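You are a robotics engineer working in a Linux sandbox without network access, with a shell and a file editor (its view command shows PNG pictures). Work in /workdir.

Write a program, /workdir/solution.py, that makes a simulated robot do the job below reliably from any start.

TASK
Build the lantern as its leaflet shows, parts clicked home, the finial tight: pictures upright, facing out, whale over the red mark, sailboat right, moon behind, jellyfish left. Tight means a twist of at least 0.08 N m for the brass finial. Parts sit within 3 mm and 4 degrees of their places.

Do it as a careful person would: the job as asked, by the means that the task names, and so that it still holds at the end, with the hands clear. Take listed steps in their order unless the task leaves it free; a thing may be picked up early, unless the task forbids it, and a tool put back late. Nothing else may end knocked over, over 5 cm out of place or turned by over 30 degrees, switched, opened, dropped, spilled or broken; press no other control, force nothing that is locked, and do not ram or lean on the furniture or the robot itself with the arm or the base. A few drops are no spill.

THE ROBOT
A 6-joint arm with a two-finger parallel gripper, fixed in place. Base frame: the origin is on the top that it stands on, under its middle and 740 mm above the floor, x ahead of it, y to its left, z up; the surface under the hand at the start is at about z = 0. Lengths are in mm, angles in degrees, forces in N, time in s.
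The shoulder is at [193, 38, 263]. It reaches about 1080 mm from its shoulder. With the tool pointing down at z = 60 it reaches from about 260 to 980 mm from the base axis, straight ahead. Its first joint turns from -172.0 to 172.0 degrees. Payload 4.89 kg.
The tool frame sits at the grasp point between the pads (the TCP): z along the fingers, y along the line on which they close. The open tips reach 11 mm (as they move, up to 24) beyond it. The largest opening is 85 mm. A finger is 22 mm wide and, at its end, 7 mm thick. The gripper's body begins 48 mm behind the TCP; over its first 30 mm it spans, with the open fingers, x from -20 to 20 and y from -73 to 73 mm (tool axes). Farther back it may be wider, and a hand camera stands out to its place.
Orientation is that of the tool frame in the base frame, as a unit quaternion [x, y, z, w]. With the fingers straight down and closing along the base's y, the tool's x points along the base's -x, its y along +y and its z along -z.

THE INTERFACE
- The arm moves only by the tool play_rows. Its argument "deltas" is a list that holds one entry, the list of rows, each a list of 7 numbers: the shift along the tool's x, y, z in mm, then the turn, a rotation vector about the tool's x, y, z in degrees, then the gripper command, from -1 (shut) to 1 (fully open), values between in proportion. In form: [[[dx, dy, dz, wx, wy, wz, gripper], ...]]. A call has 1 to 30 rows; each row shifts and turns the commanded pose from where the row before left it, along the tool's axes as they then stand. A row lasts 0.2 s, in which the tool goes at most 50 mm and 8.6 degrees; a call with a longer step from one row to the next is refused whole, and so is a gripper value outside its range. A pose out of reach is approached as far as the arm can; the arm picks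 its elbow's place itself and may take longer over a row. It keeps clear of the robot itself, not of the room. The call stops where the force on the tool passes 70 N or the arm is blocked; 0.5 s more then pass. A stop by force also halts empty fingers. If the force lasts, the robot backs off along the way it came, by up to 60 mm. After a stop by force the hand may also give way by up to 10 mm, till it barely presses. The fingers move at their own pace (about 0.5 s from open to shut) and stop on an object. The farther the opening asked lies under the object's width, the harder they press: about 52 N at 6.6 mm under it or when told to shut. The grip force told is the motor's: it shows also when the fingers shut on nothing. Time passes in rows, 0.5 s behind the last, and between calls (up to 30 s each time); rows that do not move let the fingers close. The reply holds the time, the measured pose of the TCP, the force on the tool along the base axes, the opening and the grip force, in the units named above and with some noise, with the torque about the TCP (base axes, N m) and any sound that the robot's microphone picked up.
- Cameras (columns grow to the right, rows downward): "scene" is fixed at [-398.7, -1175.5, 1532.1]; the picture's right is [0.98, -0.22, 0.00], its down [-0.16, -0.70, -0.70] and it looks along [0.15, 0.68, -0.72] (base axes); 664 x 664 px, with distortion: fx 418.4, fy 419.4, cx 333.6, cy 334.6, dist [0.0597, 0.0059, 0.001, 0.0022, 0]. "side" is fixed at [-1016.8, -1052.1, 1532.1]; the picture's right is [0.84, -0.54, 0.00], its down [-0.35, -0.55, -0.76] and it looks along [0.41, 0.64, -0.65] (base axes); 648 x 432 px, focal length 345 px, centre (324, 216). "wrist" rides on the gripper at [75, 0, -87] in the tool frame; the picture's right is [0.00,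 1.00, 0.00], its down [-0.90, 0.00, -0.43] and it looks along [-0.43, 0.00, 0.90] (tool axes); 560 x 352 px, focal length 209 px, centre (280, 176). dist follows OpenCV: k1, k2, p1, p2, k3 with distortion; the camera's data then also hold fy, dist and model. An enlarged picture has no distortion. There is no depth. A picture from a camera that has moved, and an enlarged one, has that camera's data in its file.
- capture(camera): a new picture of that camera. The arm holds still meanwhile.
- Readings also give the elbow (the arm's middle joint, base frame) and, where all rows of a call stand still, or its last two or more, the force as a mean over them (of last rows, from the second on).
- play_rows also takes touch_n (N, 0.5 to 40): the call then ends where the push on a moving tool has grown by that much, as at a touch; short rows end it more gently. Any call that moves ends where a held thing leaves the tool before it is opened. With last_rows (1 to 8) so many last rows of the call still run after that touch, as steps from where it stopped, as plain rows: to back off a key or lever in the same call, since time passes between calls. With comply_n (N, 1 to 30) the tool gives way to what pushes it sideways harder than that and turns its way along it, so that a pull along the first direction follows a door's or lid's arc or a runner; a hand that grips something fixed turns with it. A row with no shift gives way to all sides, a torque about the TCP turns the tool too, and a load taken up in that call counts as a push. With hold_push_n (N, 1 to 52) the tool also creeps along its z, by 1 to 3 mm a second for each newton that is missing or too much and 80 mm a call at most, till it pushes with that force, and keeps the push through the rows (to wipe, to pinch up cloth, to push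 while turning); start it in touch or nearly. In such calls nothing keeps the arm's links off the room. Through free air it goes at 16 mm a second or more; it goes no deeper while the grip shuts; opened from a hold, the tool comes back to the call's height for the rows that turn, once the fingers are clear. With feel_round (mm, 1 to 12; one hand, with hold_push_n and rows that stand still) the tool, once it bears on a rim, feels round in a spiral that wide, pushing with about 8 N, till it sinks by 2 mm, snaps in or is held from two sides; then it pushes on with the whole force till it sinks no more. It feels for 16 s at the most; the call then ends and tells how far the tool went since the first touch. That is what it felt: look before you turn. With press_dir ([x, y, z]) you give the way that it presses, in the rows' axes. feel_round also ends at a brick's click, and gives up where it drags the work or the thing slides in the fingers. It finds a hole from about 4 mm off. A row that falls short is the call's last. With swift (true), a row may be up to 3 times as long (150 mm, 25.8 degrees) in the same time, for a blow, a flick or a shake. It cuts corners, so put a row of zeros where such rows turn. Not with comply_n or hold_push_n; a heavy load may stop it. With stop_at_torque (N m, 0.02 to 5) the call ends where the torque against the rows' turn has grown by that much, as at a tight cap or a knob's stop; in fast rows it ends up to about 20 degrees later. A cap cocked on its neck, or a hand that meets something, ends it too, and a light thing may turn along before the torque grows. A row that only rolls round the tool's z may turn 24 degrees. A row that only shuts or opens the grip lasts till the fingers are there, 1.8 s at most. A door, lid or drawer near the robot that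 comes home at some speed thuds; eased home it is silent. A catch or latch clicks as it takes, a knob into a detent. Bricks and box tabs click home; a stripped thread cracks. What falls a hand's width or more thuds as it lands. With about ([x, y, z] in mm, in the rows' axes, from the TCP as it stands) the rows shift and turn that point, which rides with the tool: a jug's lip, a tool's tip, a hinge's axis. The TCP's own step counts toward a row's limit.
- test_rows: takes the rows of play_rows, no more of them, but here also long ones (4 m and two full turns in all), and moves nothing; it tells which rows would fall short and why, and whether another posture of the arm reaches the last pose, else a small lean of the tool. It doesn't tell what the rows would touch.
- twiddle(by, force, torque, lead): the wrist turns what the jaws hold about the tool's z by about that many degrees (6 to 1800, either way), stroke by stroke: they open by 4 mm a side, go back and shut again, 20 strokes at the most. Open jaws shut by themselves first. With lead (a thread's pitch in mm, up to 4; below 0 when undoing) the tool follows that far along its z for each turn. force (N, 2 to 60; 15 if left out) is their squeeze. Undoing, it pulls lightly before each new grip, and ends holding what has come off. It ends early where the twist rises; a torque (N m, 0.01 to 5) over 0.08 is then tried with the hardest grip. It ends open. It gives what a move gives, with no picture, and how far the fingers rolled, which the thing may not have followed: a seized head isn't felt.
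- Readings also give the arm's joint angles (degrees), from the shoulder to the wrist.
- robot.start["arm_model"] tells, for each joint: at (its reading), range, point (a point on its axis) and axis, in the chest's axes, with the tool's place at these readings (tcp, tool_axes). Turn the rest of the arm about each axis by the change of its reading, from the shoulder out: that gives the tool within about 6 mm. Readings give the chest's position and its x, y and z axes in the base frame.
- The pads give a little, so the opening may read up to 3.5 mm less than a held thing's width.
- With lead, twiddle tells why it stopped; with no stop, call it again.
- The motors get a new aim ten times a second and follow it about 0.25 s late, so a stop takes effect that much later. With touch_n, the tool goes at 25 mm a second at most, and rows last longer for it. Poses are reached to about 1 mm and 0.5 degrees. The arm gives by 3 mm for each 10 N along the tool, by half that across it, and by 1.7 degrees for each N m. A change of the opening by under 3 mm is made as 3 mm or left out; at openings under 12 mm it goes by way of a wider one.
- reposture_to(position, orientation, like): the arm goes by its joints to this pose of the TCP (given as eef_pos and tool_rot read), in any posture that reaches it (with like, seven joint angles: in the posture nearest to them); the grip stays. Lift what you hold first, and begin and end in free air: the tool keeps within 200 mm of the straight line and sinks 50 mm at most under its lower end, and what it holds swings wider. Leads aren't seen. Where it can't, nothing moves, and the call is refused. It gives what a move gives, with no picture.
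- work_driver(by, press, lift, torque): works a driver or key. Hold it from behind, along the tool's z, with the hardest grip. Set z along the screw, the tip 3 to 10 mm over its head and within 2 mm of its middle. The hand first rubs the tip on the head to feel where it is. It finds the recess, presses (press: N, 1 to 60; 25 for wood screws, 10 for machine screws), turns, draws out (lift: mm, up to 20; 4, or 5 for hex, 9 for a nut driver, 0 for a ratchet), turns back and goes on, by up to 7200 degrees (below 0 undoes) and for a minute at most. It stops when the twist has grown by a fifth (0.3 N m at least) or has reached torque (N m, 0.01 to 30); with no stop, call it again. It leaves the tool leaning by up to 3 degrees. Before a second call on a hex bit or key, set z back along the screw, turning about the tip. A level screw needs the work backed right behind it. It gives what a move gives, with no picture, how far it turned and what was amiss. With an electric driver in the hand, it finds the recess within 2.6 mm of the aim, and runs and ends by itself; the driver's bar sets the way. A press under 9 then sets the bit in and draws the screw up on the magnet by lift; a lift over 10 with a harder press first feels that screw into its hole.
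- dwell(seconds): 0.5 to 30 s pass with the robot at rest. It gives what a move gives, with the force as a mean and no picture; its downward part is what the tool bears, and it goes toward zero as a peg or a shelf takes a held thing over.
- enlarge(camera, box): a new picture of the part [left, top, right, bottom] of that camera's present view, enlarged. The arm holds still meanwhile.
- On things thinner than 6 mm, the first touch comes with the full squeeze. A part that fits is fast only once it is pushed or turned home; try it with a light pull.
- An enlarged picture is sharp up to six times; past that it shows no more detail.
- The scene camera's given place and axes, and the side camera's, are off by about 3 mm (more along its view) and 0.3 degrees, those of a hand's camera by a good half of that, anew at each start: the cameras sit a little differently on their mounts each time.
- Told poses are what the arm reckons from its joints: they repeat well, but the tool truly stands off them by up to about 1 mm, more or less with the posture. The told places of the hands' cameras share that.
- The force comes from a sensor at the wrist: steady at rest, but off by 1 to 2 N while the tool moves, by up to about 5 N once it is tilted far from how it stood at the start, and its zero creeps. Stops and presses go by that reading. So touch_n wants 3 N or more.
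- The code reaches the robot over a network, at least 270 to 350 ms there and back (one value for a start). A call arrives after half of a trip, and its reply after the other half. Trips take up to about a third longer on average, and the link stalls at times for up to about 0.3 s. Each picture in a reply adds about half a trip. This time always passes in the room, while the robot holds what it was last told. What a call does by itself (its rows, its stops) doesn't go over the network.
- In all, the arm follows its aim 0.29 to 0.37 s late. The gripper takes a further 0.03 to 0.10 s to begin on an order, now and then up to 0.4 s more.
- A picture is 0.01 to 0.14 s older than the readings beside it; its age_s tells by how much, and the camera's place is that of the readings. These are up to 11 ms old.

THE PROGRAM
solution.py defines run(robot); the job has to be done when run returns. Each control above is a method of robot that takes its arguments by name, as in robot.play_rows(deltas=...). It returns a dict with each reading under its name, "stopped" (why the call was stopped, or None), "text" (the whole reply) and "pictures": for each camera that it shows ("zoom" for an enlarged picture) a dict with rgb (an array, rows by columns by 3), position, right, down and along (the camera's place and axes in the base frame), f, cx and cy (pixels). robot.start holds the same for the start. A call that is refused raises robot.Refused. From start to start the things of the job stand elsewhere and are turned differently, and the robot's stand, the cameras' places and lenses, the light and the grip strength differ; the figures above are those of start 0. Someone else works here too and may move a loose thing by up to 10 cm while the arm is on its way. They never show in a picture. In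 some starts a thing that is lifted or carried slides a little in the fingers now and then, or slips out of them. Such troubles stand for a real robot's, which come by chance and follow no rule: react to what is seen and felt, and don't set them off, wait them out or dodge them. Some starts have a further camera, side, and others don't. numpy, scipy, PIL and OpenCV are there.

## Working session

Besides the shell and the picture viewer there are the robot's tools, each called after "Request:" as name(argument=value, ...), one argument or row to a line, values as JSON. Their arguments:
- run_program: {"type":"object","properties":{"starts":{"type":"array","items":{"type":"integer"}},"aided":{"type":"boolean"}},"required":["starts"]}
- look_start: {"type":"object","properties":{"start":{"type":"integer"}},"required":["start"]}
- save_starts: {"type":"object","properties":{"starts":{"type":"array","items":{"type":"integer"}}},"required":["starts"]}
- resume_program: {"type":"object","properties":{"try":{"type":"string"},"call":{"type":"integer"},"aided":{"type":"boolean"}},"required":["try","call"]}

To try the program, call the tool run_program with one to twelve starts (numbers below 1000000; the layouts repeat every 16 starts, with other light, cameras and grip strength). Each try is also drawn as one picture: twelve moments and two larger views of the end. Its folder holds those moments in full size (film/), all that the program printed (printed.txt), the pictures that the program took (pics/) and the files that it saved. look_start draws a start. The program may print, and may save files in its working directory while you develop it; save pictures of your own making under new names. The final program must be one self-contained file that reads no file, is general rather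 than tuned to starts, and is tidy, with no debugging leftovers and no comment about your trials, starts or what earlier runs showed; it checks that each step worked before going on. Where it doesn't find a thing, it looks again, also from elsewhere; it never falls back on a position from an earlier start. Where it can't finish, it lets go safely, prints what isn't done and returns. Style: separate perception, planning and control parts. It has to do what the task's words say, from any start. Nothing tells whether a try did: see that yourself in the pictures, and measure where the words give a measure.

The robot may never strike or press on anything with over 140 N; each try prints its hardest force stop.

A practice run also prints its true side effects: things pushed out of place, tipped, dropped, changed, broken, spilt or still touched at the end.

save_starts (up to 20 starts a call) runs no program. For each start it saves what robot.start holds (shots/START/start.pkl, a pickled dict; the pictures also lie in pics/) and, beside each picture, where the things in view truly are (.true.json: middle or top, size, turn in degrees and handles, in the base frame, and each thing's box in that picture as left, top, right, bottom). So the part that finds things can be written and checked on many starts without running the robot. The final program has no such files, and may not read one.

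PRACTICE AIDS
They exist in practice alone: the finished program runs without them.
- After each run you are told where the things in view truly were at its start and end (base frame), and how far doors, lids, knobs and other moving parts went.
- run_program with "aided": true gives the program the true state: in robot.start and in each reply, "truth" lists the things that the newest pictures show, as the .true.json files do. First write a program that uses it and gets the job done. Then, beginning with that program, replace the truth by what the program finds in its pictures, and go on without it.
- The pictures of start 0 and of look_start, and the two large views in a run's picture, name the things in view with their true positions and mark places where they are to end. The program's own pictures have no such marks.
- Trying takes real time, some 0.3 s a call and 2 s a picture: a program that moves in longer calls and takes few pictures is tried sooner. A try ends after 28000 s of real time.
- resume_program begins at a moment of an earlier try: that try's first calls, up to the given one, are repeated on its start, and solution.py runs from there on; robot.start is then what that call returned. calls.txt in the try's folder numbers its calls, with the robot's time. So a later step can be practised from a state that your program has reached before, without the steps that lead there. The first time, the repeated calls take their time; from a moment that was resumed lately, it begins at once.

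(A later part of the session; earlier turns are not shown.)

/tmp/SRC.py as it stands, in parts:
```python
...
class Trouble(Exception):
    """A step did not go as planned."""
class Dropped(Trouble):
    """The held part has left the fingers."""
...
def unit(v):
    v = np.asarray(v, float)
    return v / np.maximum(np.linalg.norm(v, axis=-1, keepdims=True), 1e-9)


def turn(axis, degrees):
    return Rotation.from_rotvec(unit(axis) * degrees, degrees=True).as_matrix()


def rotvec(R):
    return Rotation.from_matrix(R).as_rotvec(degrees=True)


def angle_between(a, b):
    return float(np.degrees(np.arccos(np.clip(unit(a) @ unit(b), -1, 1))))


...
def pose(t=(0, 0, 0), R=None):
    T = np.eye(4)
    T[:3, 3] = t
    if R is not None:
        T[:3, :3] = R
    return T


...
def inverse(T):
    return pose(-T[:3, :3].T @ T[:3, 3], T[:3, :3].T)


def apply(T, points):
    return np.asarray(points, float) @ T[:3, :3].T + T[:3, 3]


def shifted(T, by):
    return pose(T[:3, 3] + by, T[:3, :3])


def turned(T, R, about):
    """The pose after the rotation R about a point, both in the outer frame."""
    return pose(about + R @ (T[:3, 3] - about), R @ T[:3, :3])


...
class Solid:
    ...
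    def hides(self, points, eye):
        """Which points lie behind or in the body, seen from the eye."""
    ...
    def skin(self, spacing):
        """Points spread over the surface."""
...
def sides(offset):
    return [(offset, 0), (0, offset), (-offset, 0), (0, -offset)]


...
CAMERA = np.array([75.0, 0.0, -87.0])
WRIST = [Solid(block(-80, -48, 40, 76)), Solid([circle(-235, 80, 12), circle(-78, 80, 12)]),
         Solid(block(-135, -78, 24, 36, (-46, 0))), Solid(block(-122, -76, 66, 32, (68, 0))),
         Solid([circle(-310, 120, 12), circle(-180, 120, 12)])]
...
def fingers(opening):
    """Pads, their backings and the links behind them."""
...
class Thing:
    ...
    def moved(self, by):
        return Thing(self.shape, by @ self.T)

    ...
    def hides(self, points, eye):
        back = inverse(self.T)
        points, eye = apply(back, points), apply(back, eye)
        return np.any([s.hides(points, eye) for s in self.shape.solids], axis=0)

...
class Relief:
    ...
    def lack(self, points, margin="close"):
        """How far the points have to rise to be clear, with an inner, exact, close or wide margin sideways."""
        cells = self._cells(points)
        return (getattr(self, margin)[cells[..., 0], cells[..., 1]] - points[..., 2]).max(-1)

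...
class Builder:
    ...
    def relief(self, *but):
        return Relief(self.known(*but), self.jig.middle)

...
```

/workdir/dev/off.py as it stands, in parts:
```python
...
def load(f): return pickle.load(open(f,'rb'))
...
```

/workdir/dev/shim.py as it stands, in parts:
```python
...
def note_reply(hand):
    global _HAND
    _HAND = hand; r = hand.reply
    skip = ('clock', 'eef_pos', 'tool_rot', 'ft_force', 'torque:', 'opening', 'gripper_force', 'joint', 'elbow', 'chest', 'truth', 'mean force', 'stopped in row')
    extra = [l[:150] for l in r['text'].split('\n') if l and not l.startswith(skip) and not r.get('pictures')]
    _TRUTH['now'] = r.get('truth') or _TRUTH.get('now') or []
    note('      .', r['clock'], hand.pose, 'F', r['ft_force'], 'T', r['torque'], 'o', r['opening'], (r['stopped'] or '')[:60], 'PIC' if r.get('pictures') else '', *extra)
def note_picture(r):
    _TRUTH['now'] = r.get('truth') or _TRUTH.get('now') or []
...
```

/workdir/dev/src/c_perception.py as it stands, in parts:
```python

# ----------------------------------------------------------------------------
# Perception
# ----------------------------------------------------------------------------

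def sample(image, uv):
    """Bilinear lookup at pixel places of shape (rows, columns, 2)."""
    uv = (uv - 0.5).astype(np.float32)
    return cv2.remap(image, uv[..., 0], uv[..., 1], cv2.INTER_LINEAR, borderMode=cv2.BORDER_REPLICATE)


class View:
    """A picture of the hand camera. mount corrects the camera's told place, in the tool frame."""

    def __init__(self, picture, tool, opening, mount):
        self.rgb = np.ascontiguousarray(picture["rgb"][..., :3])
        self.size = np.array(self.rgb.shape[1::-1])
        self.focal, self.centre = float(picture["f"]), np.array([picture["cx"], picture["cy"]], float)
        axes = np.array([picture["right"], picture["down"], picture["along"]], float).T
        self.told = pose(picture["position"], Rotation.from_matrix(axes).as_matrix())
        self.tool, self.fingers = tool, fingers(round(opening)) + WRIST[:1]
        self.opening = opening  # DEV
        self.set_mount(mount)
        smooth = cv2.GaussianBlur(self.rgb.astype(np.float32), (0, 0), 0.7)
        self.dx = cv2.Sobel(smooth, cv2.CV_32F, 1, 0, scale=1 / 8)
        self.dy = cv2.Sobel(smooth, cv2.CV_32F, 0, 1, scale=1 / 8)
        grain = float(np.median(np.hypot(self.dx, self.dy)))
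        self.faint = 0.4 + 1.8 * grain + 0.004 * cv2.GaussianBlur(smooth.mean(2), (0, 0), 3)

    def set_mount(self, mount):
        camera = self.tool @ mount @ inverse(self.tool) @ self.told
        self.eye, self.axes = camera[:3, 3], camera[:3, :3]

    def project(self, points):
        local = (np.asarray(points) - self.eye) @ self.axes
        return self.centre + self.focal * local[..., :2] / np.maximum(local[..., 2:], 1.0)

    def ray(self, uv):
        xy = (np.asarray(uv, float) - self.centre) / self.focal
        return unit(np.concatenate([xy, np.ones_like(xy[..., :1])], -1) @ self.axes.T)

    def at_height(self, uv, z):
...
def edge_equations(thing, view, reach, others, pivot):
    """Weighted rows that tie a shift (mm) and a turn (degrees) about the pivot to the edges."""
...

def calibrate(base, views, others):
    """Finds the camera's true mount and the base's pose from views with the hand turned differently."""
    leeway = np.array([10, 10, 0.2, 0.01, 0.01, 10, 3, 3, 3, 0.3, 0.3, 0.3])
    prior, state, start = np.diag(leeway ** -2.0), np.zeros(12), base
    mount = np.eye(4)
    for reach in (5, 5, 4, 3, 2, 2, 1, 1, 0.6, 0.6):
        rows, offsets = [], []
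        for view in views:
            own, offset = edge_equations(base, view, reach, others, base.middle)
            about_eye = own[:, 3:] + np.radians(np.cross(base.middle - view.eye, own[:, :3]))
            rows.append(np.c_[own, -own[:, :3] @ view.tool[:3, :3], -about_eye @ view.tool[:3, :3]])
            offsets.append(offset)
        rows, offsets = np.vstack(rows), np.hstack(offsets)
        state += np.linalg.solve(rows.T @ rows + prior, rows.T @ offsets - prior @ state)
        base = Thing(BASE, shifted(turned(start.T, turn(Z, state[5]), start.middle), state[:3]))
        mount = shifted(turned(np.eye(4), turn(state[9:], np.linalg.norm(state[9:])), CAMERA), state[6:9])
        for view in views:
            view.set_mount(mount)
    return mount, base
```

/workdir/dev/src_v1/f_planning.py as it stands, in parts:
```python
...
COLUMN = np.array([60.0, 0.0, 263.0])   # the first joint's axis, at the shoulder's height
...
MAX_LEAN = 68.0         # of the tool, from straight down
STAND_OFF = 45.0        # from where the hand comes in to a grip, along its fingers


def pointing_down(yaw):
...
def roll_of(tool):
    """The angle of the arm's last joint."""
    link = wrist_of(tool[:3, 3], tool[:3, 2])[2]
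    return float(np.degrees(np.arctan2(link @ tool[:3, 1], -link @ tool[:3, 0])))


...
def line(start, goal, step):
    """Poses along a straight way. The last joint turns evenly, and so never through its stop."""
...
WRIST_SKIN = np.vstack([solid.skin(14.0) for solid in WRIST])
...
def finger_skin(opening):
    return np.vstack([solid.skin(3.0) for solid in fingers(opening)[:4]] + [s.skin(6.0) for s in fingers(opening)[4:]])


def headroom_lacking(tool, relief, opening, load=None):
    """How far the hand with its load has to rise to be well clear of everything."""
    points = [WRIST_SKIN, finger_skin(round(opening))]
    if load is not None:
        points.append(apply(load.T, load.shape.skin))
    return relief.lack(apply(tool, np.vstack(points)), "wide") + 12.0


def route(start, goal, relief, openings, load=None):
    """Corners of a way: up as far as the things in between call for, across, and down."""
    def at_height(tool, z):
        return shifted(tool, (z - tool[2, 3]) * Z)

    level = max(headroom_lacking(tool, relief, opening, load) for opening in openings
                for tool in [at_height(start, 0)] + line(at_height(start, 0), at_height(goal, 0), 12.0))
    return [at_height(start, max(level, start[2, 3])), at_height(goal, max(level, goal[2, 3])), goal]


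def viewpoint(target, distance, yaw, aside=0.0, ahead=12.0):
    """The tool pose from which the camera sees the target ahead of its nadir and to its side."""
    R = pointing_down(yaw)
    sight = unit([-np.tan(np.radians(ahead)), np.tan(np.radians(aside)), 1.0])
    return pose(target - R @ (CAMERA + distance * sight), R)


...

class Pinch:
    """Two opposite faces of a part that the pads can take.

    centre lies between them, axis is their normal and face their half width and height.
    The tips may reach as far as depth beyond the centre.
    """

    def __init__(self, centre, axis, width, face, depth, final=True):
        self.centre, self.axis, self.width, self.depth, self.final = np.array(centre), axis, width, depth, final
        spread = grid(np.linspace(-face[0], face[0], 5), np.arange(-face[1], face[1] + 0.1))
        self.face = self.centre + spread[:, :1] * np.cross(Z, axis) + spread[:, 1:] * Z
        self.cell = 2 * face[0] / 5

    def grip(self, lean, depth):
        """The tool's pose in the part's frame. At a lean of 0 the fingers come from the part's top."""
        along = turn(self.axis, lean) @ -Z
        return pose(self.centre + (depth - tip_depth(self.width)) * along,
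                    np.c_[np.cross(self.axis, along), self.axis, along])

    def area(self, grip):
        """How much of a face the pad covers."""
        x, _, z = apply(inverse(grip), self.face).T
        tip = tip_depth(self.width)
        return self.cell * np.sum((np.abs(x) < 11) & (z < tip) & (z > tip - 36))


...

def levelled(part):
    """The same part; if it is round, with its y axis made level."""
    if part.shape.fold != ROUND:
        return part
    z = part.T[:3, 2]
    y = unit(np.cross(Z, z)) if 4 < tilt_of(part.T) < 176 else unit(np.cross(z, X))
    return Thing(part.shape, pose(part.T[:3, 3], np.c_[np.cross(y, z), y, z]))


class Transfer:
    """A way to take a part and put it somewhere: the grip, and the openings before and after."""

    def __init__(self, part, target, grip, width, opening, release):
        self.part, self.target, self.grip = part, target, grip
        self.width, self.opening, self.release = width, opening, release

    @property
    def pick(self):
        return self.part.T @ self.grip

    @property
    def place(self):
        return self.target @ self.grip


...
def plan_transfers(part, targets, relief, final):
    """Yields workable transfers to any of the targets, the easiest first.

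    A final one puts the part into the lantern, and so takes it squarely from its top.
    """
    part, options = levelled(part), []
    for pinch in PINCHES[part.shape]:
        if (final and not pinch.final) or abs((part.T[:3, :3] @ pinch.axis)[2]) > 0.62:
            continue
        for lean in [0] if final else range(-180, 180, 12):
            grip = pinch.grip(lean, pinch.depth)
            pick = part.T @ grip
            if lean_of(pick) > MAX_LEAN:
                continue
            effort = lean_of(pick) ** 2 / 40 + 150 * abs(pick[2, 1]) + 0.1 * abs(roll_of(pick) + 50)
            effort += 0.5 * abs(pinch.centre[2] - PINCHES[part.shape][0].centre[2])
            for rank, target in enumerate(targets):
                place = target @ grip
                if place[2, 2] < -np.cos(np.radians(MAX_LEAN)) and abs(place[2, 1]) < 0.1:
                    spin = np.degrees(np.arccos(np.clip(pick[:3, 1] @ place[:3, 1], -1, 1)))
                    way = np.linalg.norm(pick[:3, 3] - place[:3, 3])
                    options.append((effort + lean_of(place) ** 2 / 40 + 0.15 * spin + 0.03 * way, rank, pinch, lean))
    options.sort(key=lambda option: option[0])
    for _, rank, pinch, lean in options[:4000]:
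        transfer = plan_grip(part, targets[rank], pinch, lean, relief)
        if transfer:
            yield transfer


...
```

View /tmp/m.png

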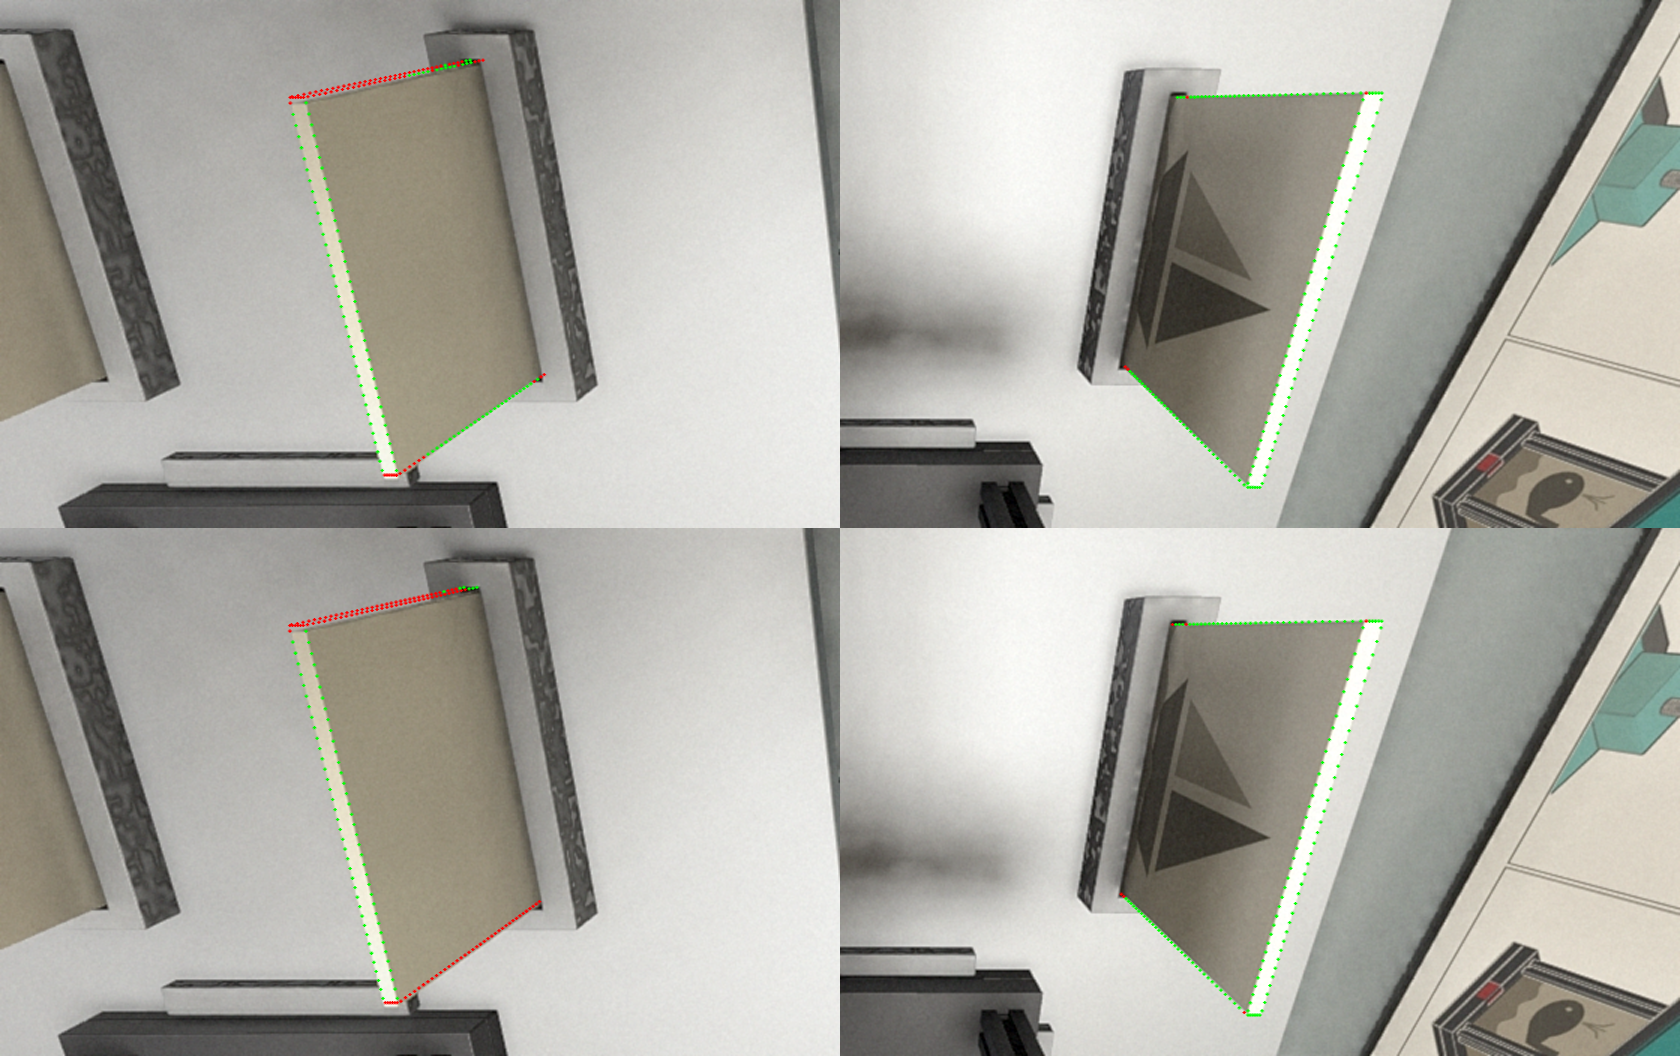

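```bash
cd /workdir/dev; python3 - <<'EOF'
p='/workdir/dev/src/c_perception.py'; s=open(p).read()
a=s.index('class View'); b=s.index('        smooth = cv2.GaussianBlur(self.rgb')
s=s[:a]+'''def told_place(picture):
    """The camera's pose as the picture's data tell it."""
    axes = np.array([picture["right"], picture["down"], picture["along"]], float).T
    return pose(picture["position"], Rotation.from_matrix(axes).as_matrix())


class View:
    """A picture, with the tool's pose and opening and the camera's pose in the tool frame."""

    def __init__(self, picture, tool, opening, mount):
        self.rgb = np.ascontiguousarray(picture["rgb"][..., :3])
        self.size = np.array(self.rgb.shape[1::-1])
        self.focal, self.centre = float(picture["f"]), np.array([picture["cx"], picture["cy"]], float)
        self.tool, self.fingers = tool, fingers(round(opening)) + WRIST[:1]
        self.opening, self.told = opening, told_place(picture)  # DEV
        self.set_mount(mount)
'''+s[b:]
s=s.replace('''        camera = self.tool @ mount @ inverse(self.tool) @ self.told
''','''        camera = self.tool @ mount
''')
s=s.replace('''def calibrate(base, views, others):''','''def calibrate(base, views, told_mount):''')
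s=s.replace('''    mount = np.eye(4)
    for reach in (5, 5''','''    for reach in (5, 5''')
s=s.replace('edge_equations(base, view, reach, others, base.middle)','edge_equations(base, view, reach, (), base.middle)')
s=s.replace('''        mount = shifted(turned(np.eye(4), turn(state[9:], np.linalg.norm(state[9:])), CAMERA), state[6:9])
''','''        mount = shifted(turned(told_mount, turn(state[9:], np.linalg.norm(state[9:])), told_mount[:3, 3]), state[6:9])
''')
open(p,'w').write(s.rstrip('\n')+'\n')

p='/workdir/dev/src/f_planning.py'; s=open(p).read()
a=s.index('def levelled'); b=s.index('class Transfer')
s=s[:a]+s[b:]
s=s.replace('levelled(part), []','part.levelled(), []')
s=s.replace('''STAND_OFF = 45.0        # from where the hand comes in to a grip, along its fingers
''','''STAND_OFF = 45.0        # from where the hand comes in to a grip, along its fingers
LOOSE_HEIGHT = 68.0     # a loose part that has been moved unseen may stand this high
''')
s=s.replace('''def headroom_lacking(tool, relief, opening, load=None):
    """How far the hand with its load has to rise to be well clear of everything."""
    points = [WRIST_SKIN, finger_skin(round(opening))]
    if load is not None:
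        points.append(apply(load.T, load.shape.skin))
    return relief.lack(apply(tool, np.vstack(points)), "wide") + 12.0
''','''def headroom_lacking(tool, relief, opening, load=None, floor=0.0):
    """How far the hand with its load has to rise to be well clear of everything, and of a floor."""
    points = [WRIST_SKIN, finger_skin(round(opening))]
    if load is not None:
        points.append(apply(load.T, load.shape.skin))
    points = apply(tool, np.vstack(points))
    return max(relief.lack(points, "wide"), floor - points[:, 2].min()) + 12.0
''')
s=s.replace('''    level = max(headroom_lacking(tool, relief, opening, load) for opening in openings
''','''    floor = LOOSE_HEIGHT if np.linalg.norm((goal - start)[:2, 3]) > 60 else 0.0
    level = max(headroom_lacking(tool, relief, opening, load, floor) for opening in set(openings)
''')
s=s.replace('''class Pinch:''','''def stereo_views(things, obstacles, relief, yaws):
    """Two tool poses from which the camera sees much of the things, from different sides.

    The first of the yaws is kept unless another one gives a much better sight.
    """
    corners = np.vstack([apply(thing.T, thing.shape.corners) for thing in things])
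    target, radius = (corners.min(0) + corners.max(0)) / 2, np.linalg.norm(np.ptp(corners, axis=0)) / 2
    points = apply(things[0].T, things[0].shape.skin[::len(things[0].shape.skin) // 60 + 1])
    pairs = []
    for yaw in yaws:
        options = []
        for aside in (-27, 27, -14, 14, 0, -38, 38):
            distance = max(170, 115 + 1.5 * radius)
            while headroom_lacking(viewpoint(target, distance, yaw, aside), relief, 85) > 0:
                distance += 10
            tool = viewpoint(target, distance, yaw, aside)
            hidden = np.any([thing.hides(points, apply(tool, CAMERA)) for thing in obstacles], axis=0)
            if abs(roll_of(tool)) < 173:
                options.append((hidden.mean() + distance / 1500, aside, tool))
        pairs += [(a[0] + b[0] + abs(abs(a[1] - b[1]) - 54) / 300 + abs(a[1] + b[1]) / 1000 + 0.3 * (yaw != yaws[0]),
                   [a[2], b[2]]) for a, b in itertools.combinations(options, 2) if abs(a[1] - b[1]) > 20]
    return [pair for _, pair in sorted(pairs, key=lambda entry: entry[0])]


class Pinch:''')
open(p,'w').write(s)

open('/workdir/dev/src/g_control.py','w').write('''

# ----------------------------------------------------------------------------
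# Control
# ----------------------------------------------------------------------------

class Hand:
    """Moves, grips and looks. It keeps track of the pose that the arm has been told: its aim."""

    def __init__(self, robot):
        self.robot = robot
        self.order = 85.0           # the opening asked of the fingers
        self.load = None            # the held part, in the tool frame
        self.width = 0.0            # its width between the pads
        self.clicks = 0
        self.read(robot.start)
        picture = robot.start["pictures"]["wrist"]
        self.told_mount = self.mount = inverse(self.pose) @ told_place(picture)
        self.lens = View(picture, self.pose, self.opening, self.mount)

    def read(self, reply, aim=None):
        self.pose = pose(reply["eef_pos"], Rotation.from_quat(reply["tool_rot"]).as_matrix())
        self.force, self.opening = np.array(reply["ft_force"], float), reply["opening"]
        self.stopped = reply["stopped"] or ("out of reach" if "out of reach" in reply["text"] else "")
        self.aim = self.pose if aim is None or self.stopped else aim
        self.clicks += bool(re.search(r"heard:.*(snap|click)", reply["text"]))
        note_reply(self, reply)  # DEV
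        if self.load is not None and ("left the tool" in self.stopped or self.opening < 0.5 * self.width):
            place, self.load = self.load.moved(self.pose), None
            raise Dropped(place)

    def rows(self, poses):
        steps = [inverse(a) @ b for a, b in zip([self.aim] + poses, poses)]
        order = np.clip(self.order / 42.5 - 1, -1, 1)
        return [[float(v) for v in (*step[:3, 3], *rotvec(step[:3, :3]), order)] for step in steps]

    def play(self, poses, **options):
        """Runs through the poses. Returns whether the arm was stopped on its way."""
        for first in range(0, len(poses), 30):
            part = poses[first:first + 30]
            self.read(self.robot.play_rows(deltas=[self.rows(part)], **options), part[-1])
            if self.stopped:
                return True
        return False

    def can_reach(self, corners):
        """Asks the robot whether the straight ways through these poses are in reach."""
        legs = [line(a, b, 50.0) for a, b in zip([self.aim] + corners, corners) if np.abs(a - b).max() > 0.003]
        stride = next(n for n in itertools.count(1) if sum(-(-len(leg) // n) for leg in legs) <= 30)
        rows = self.rows([tool for leg in legs for tool in leg[::-stride][::-1]])
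        try:
            return not rows or "would fall short" not in self.robot.test_rows(deltas=[rows])["text"]
        except self.robot.Refused:
            return False

    def move(self, *corners, step=None):
        """A move through free air that ends at rest."""
        step, poses = step or (40.0 if self.load is None else 22.0), []
        for start, goal in zip((self.aim,) + corners, corners):
            if np.abs(start - goal).max() > 0.002:
                way = [start] + line(start, goal, step)
                poses += way[1:-1] + line(way[-2], goal, 0.4 * step)[-3:] + [goal]
        poses += [corners[-1]] * (2 if len(poses) > 3 else 1)
        if self.play(poses) and "left the tool" not in self.stopped:
            raise Trouble("a move fell short: " + self.stopped)
        error = self.pose[:3, 3] - self.aim[:3, 3]
        if np.linalg.norm(error) > 2.5 or angle_between(self.pose[:3, 0], self.aim[:3, 0]) > 1:
            self.aim = self.pose
        else:
            self.aim = shifted(self.aim, 0.4 * error)

    def settle(self, goal, point=(0, 0, 0)):
        """Goes to a pose nearby, and corrects a point of the tool that stays too far off sideways."""
        self.move(goal, step=10.0)
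        for _ in range(3):
            error = apply(goal, point) - apply(self.pose, point)
            if np.linalg.norm(error[:2]) < 0.55:
                break
            self.move(shifted(self.aim, 0.8 * error))

    def feel(self, by, force, step):
        """Shifts the tool until it meets something. Returns how far it stayed short."""
        goal = self.pose[:3, 3] + by
        count = int(np.ceil(np.linalg.norm(by) / step))
        self.play([shifted(self.aim, by * k / count) for k in range(1, count + 1)], touch_n=force)
        return float((goal - self.pose[:3, 3]) @ unit(by))

    def nudge(self, by):
        self.play([shifted(self.aim, by)])

    def press(self, way, limit, zero, steps=18):
        """Pushes along the way, giving way sideways, until a click or the limit. Returns whether it clicked."""
        clicks, inward = self.clicks, unit((COLUMN - self.pose[:3, 3]) * (1, 1, 0))
        for _ in range(steps):
            force = self.force - zero
            push = -force @ way
            if self.clicks > clicks or push > limit or self.stopped and push > limit - 15 > 0:
                break
            depth = np.clip(0.3 * (limit + 2 - push), 1.0, 3.0)
            self.nudge(depth * way + 0.12 * (force + push * way) + 0.15 * depth * inward * (push > 5))
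        self.relax(zero)
        return self.clicks > clicks

    def relax(self, zero):
        """Gives way until the tool hardly bears on anything."""
        for _ in range(5):
            force = self.pose[:3, :3].T @ (self.force - zero)
            if np.linalg.norm(force) < 4:
                break
            self.nudge(self.pose[:3, :3] @ (force * (0.13, 0.13, 0.27)))

    def grip(self, opening):
        self.order = opening
        self.play([self.aim])

    def let_go(self, opening):
        self.load = None
        self.grip(opening)

    def twiddle(self, by, torque, lead):
        """Turns what stands between the fingers. Returns by how much."""
        reply = self.robot.twiddle(by=by, force=15, torque=torque, lead=lead)
        self.read(reply)
        return reply.get("fingers rolled", 0.0)

    def look(self, points=None):
        """A picture of the hand camera, enlarged around the points if any are given."""
        if points is None:
            reply = self.robot.capture(camera="wrist")
            picture = reply["pictures"]["wrist"]
        else:
            full = self.lens.size
            uv = np.clip(self.lens.project(apply(self.lens.tool @ inverse(self.pose), points)), 0, full)
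            size = full * np.clip(np.max(np.ptp(uv, axis=0) / full), 0.17, 1.0)
            corner = np.clip((uv.min(0) + uv.max(0) - size) / 2, 0, full - size)
            reply = self.robot.enlarge(camera="wrist", box=[int(round(v)) for v in (*corner, *(corner + size))])
            picture = reply["pictures"]["zoom"]
        note_picture(self, reply, picture)  # DEV
        self.pose = pose(self.pose[:3, 3], told_place(picture)[:3, :3] @ self.told_mount[:3, :3].T)
        return View(picture, self.pose, self.opening, self.mount)
''')
EOF
```

```text
(no output)
```

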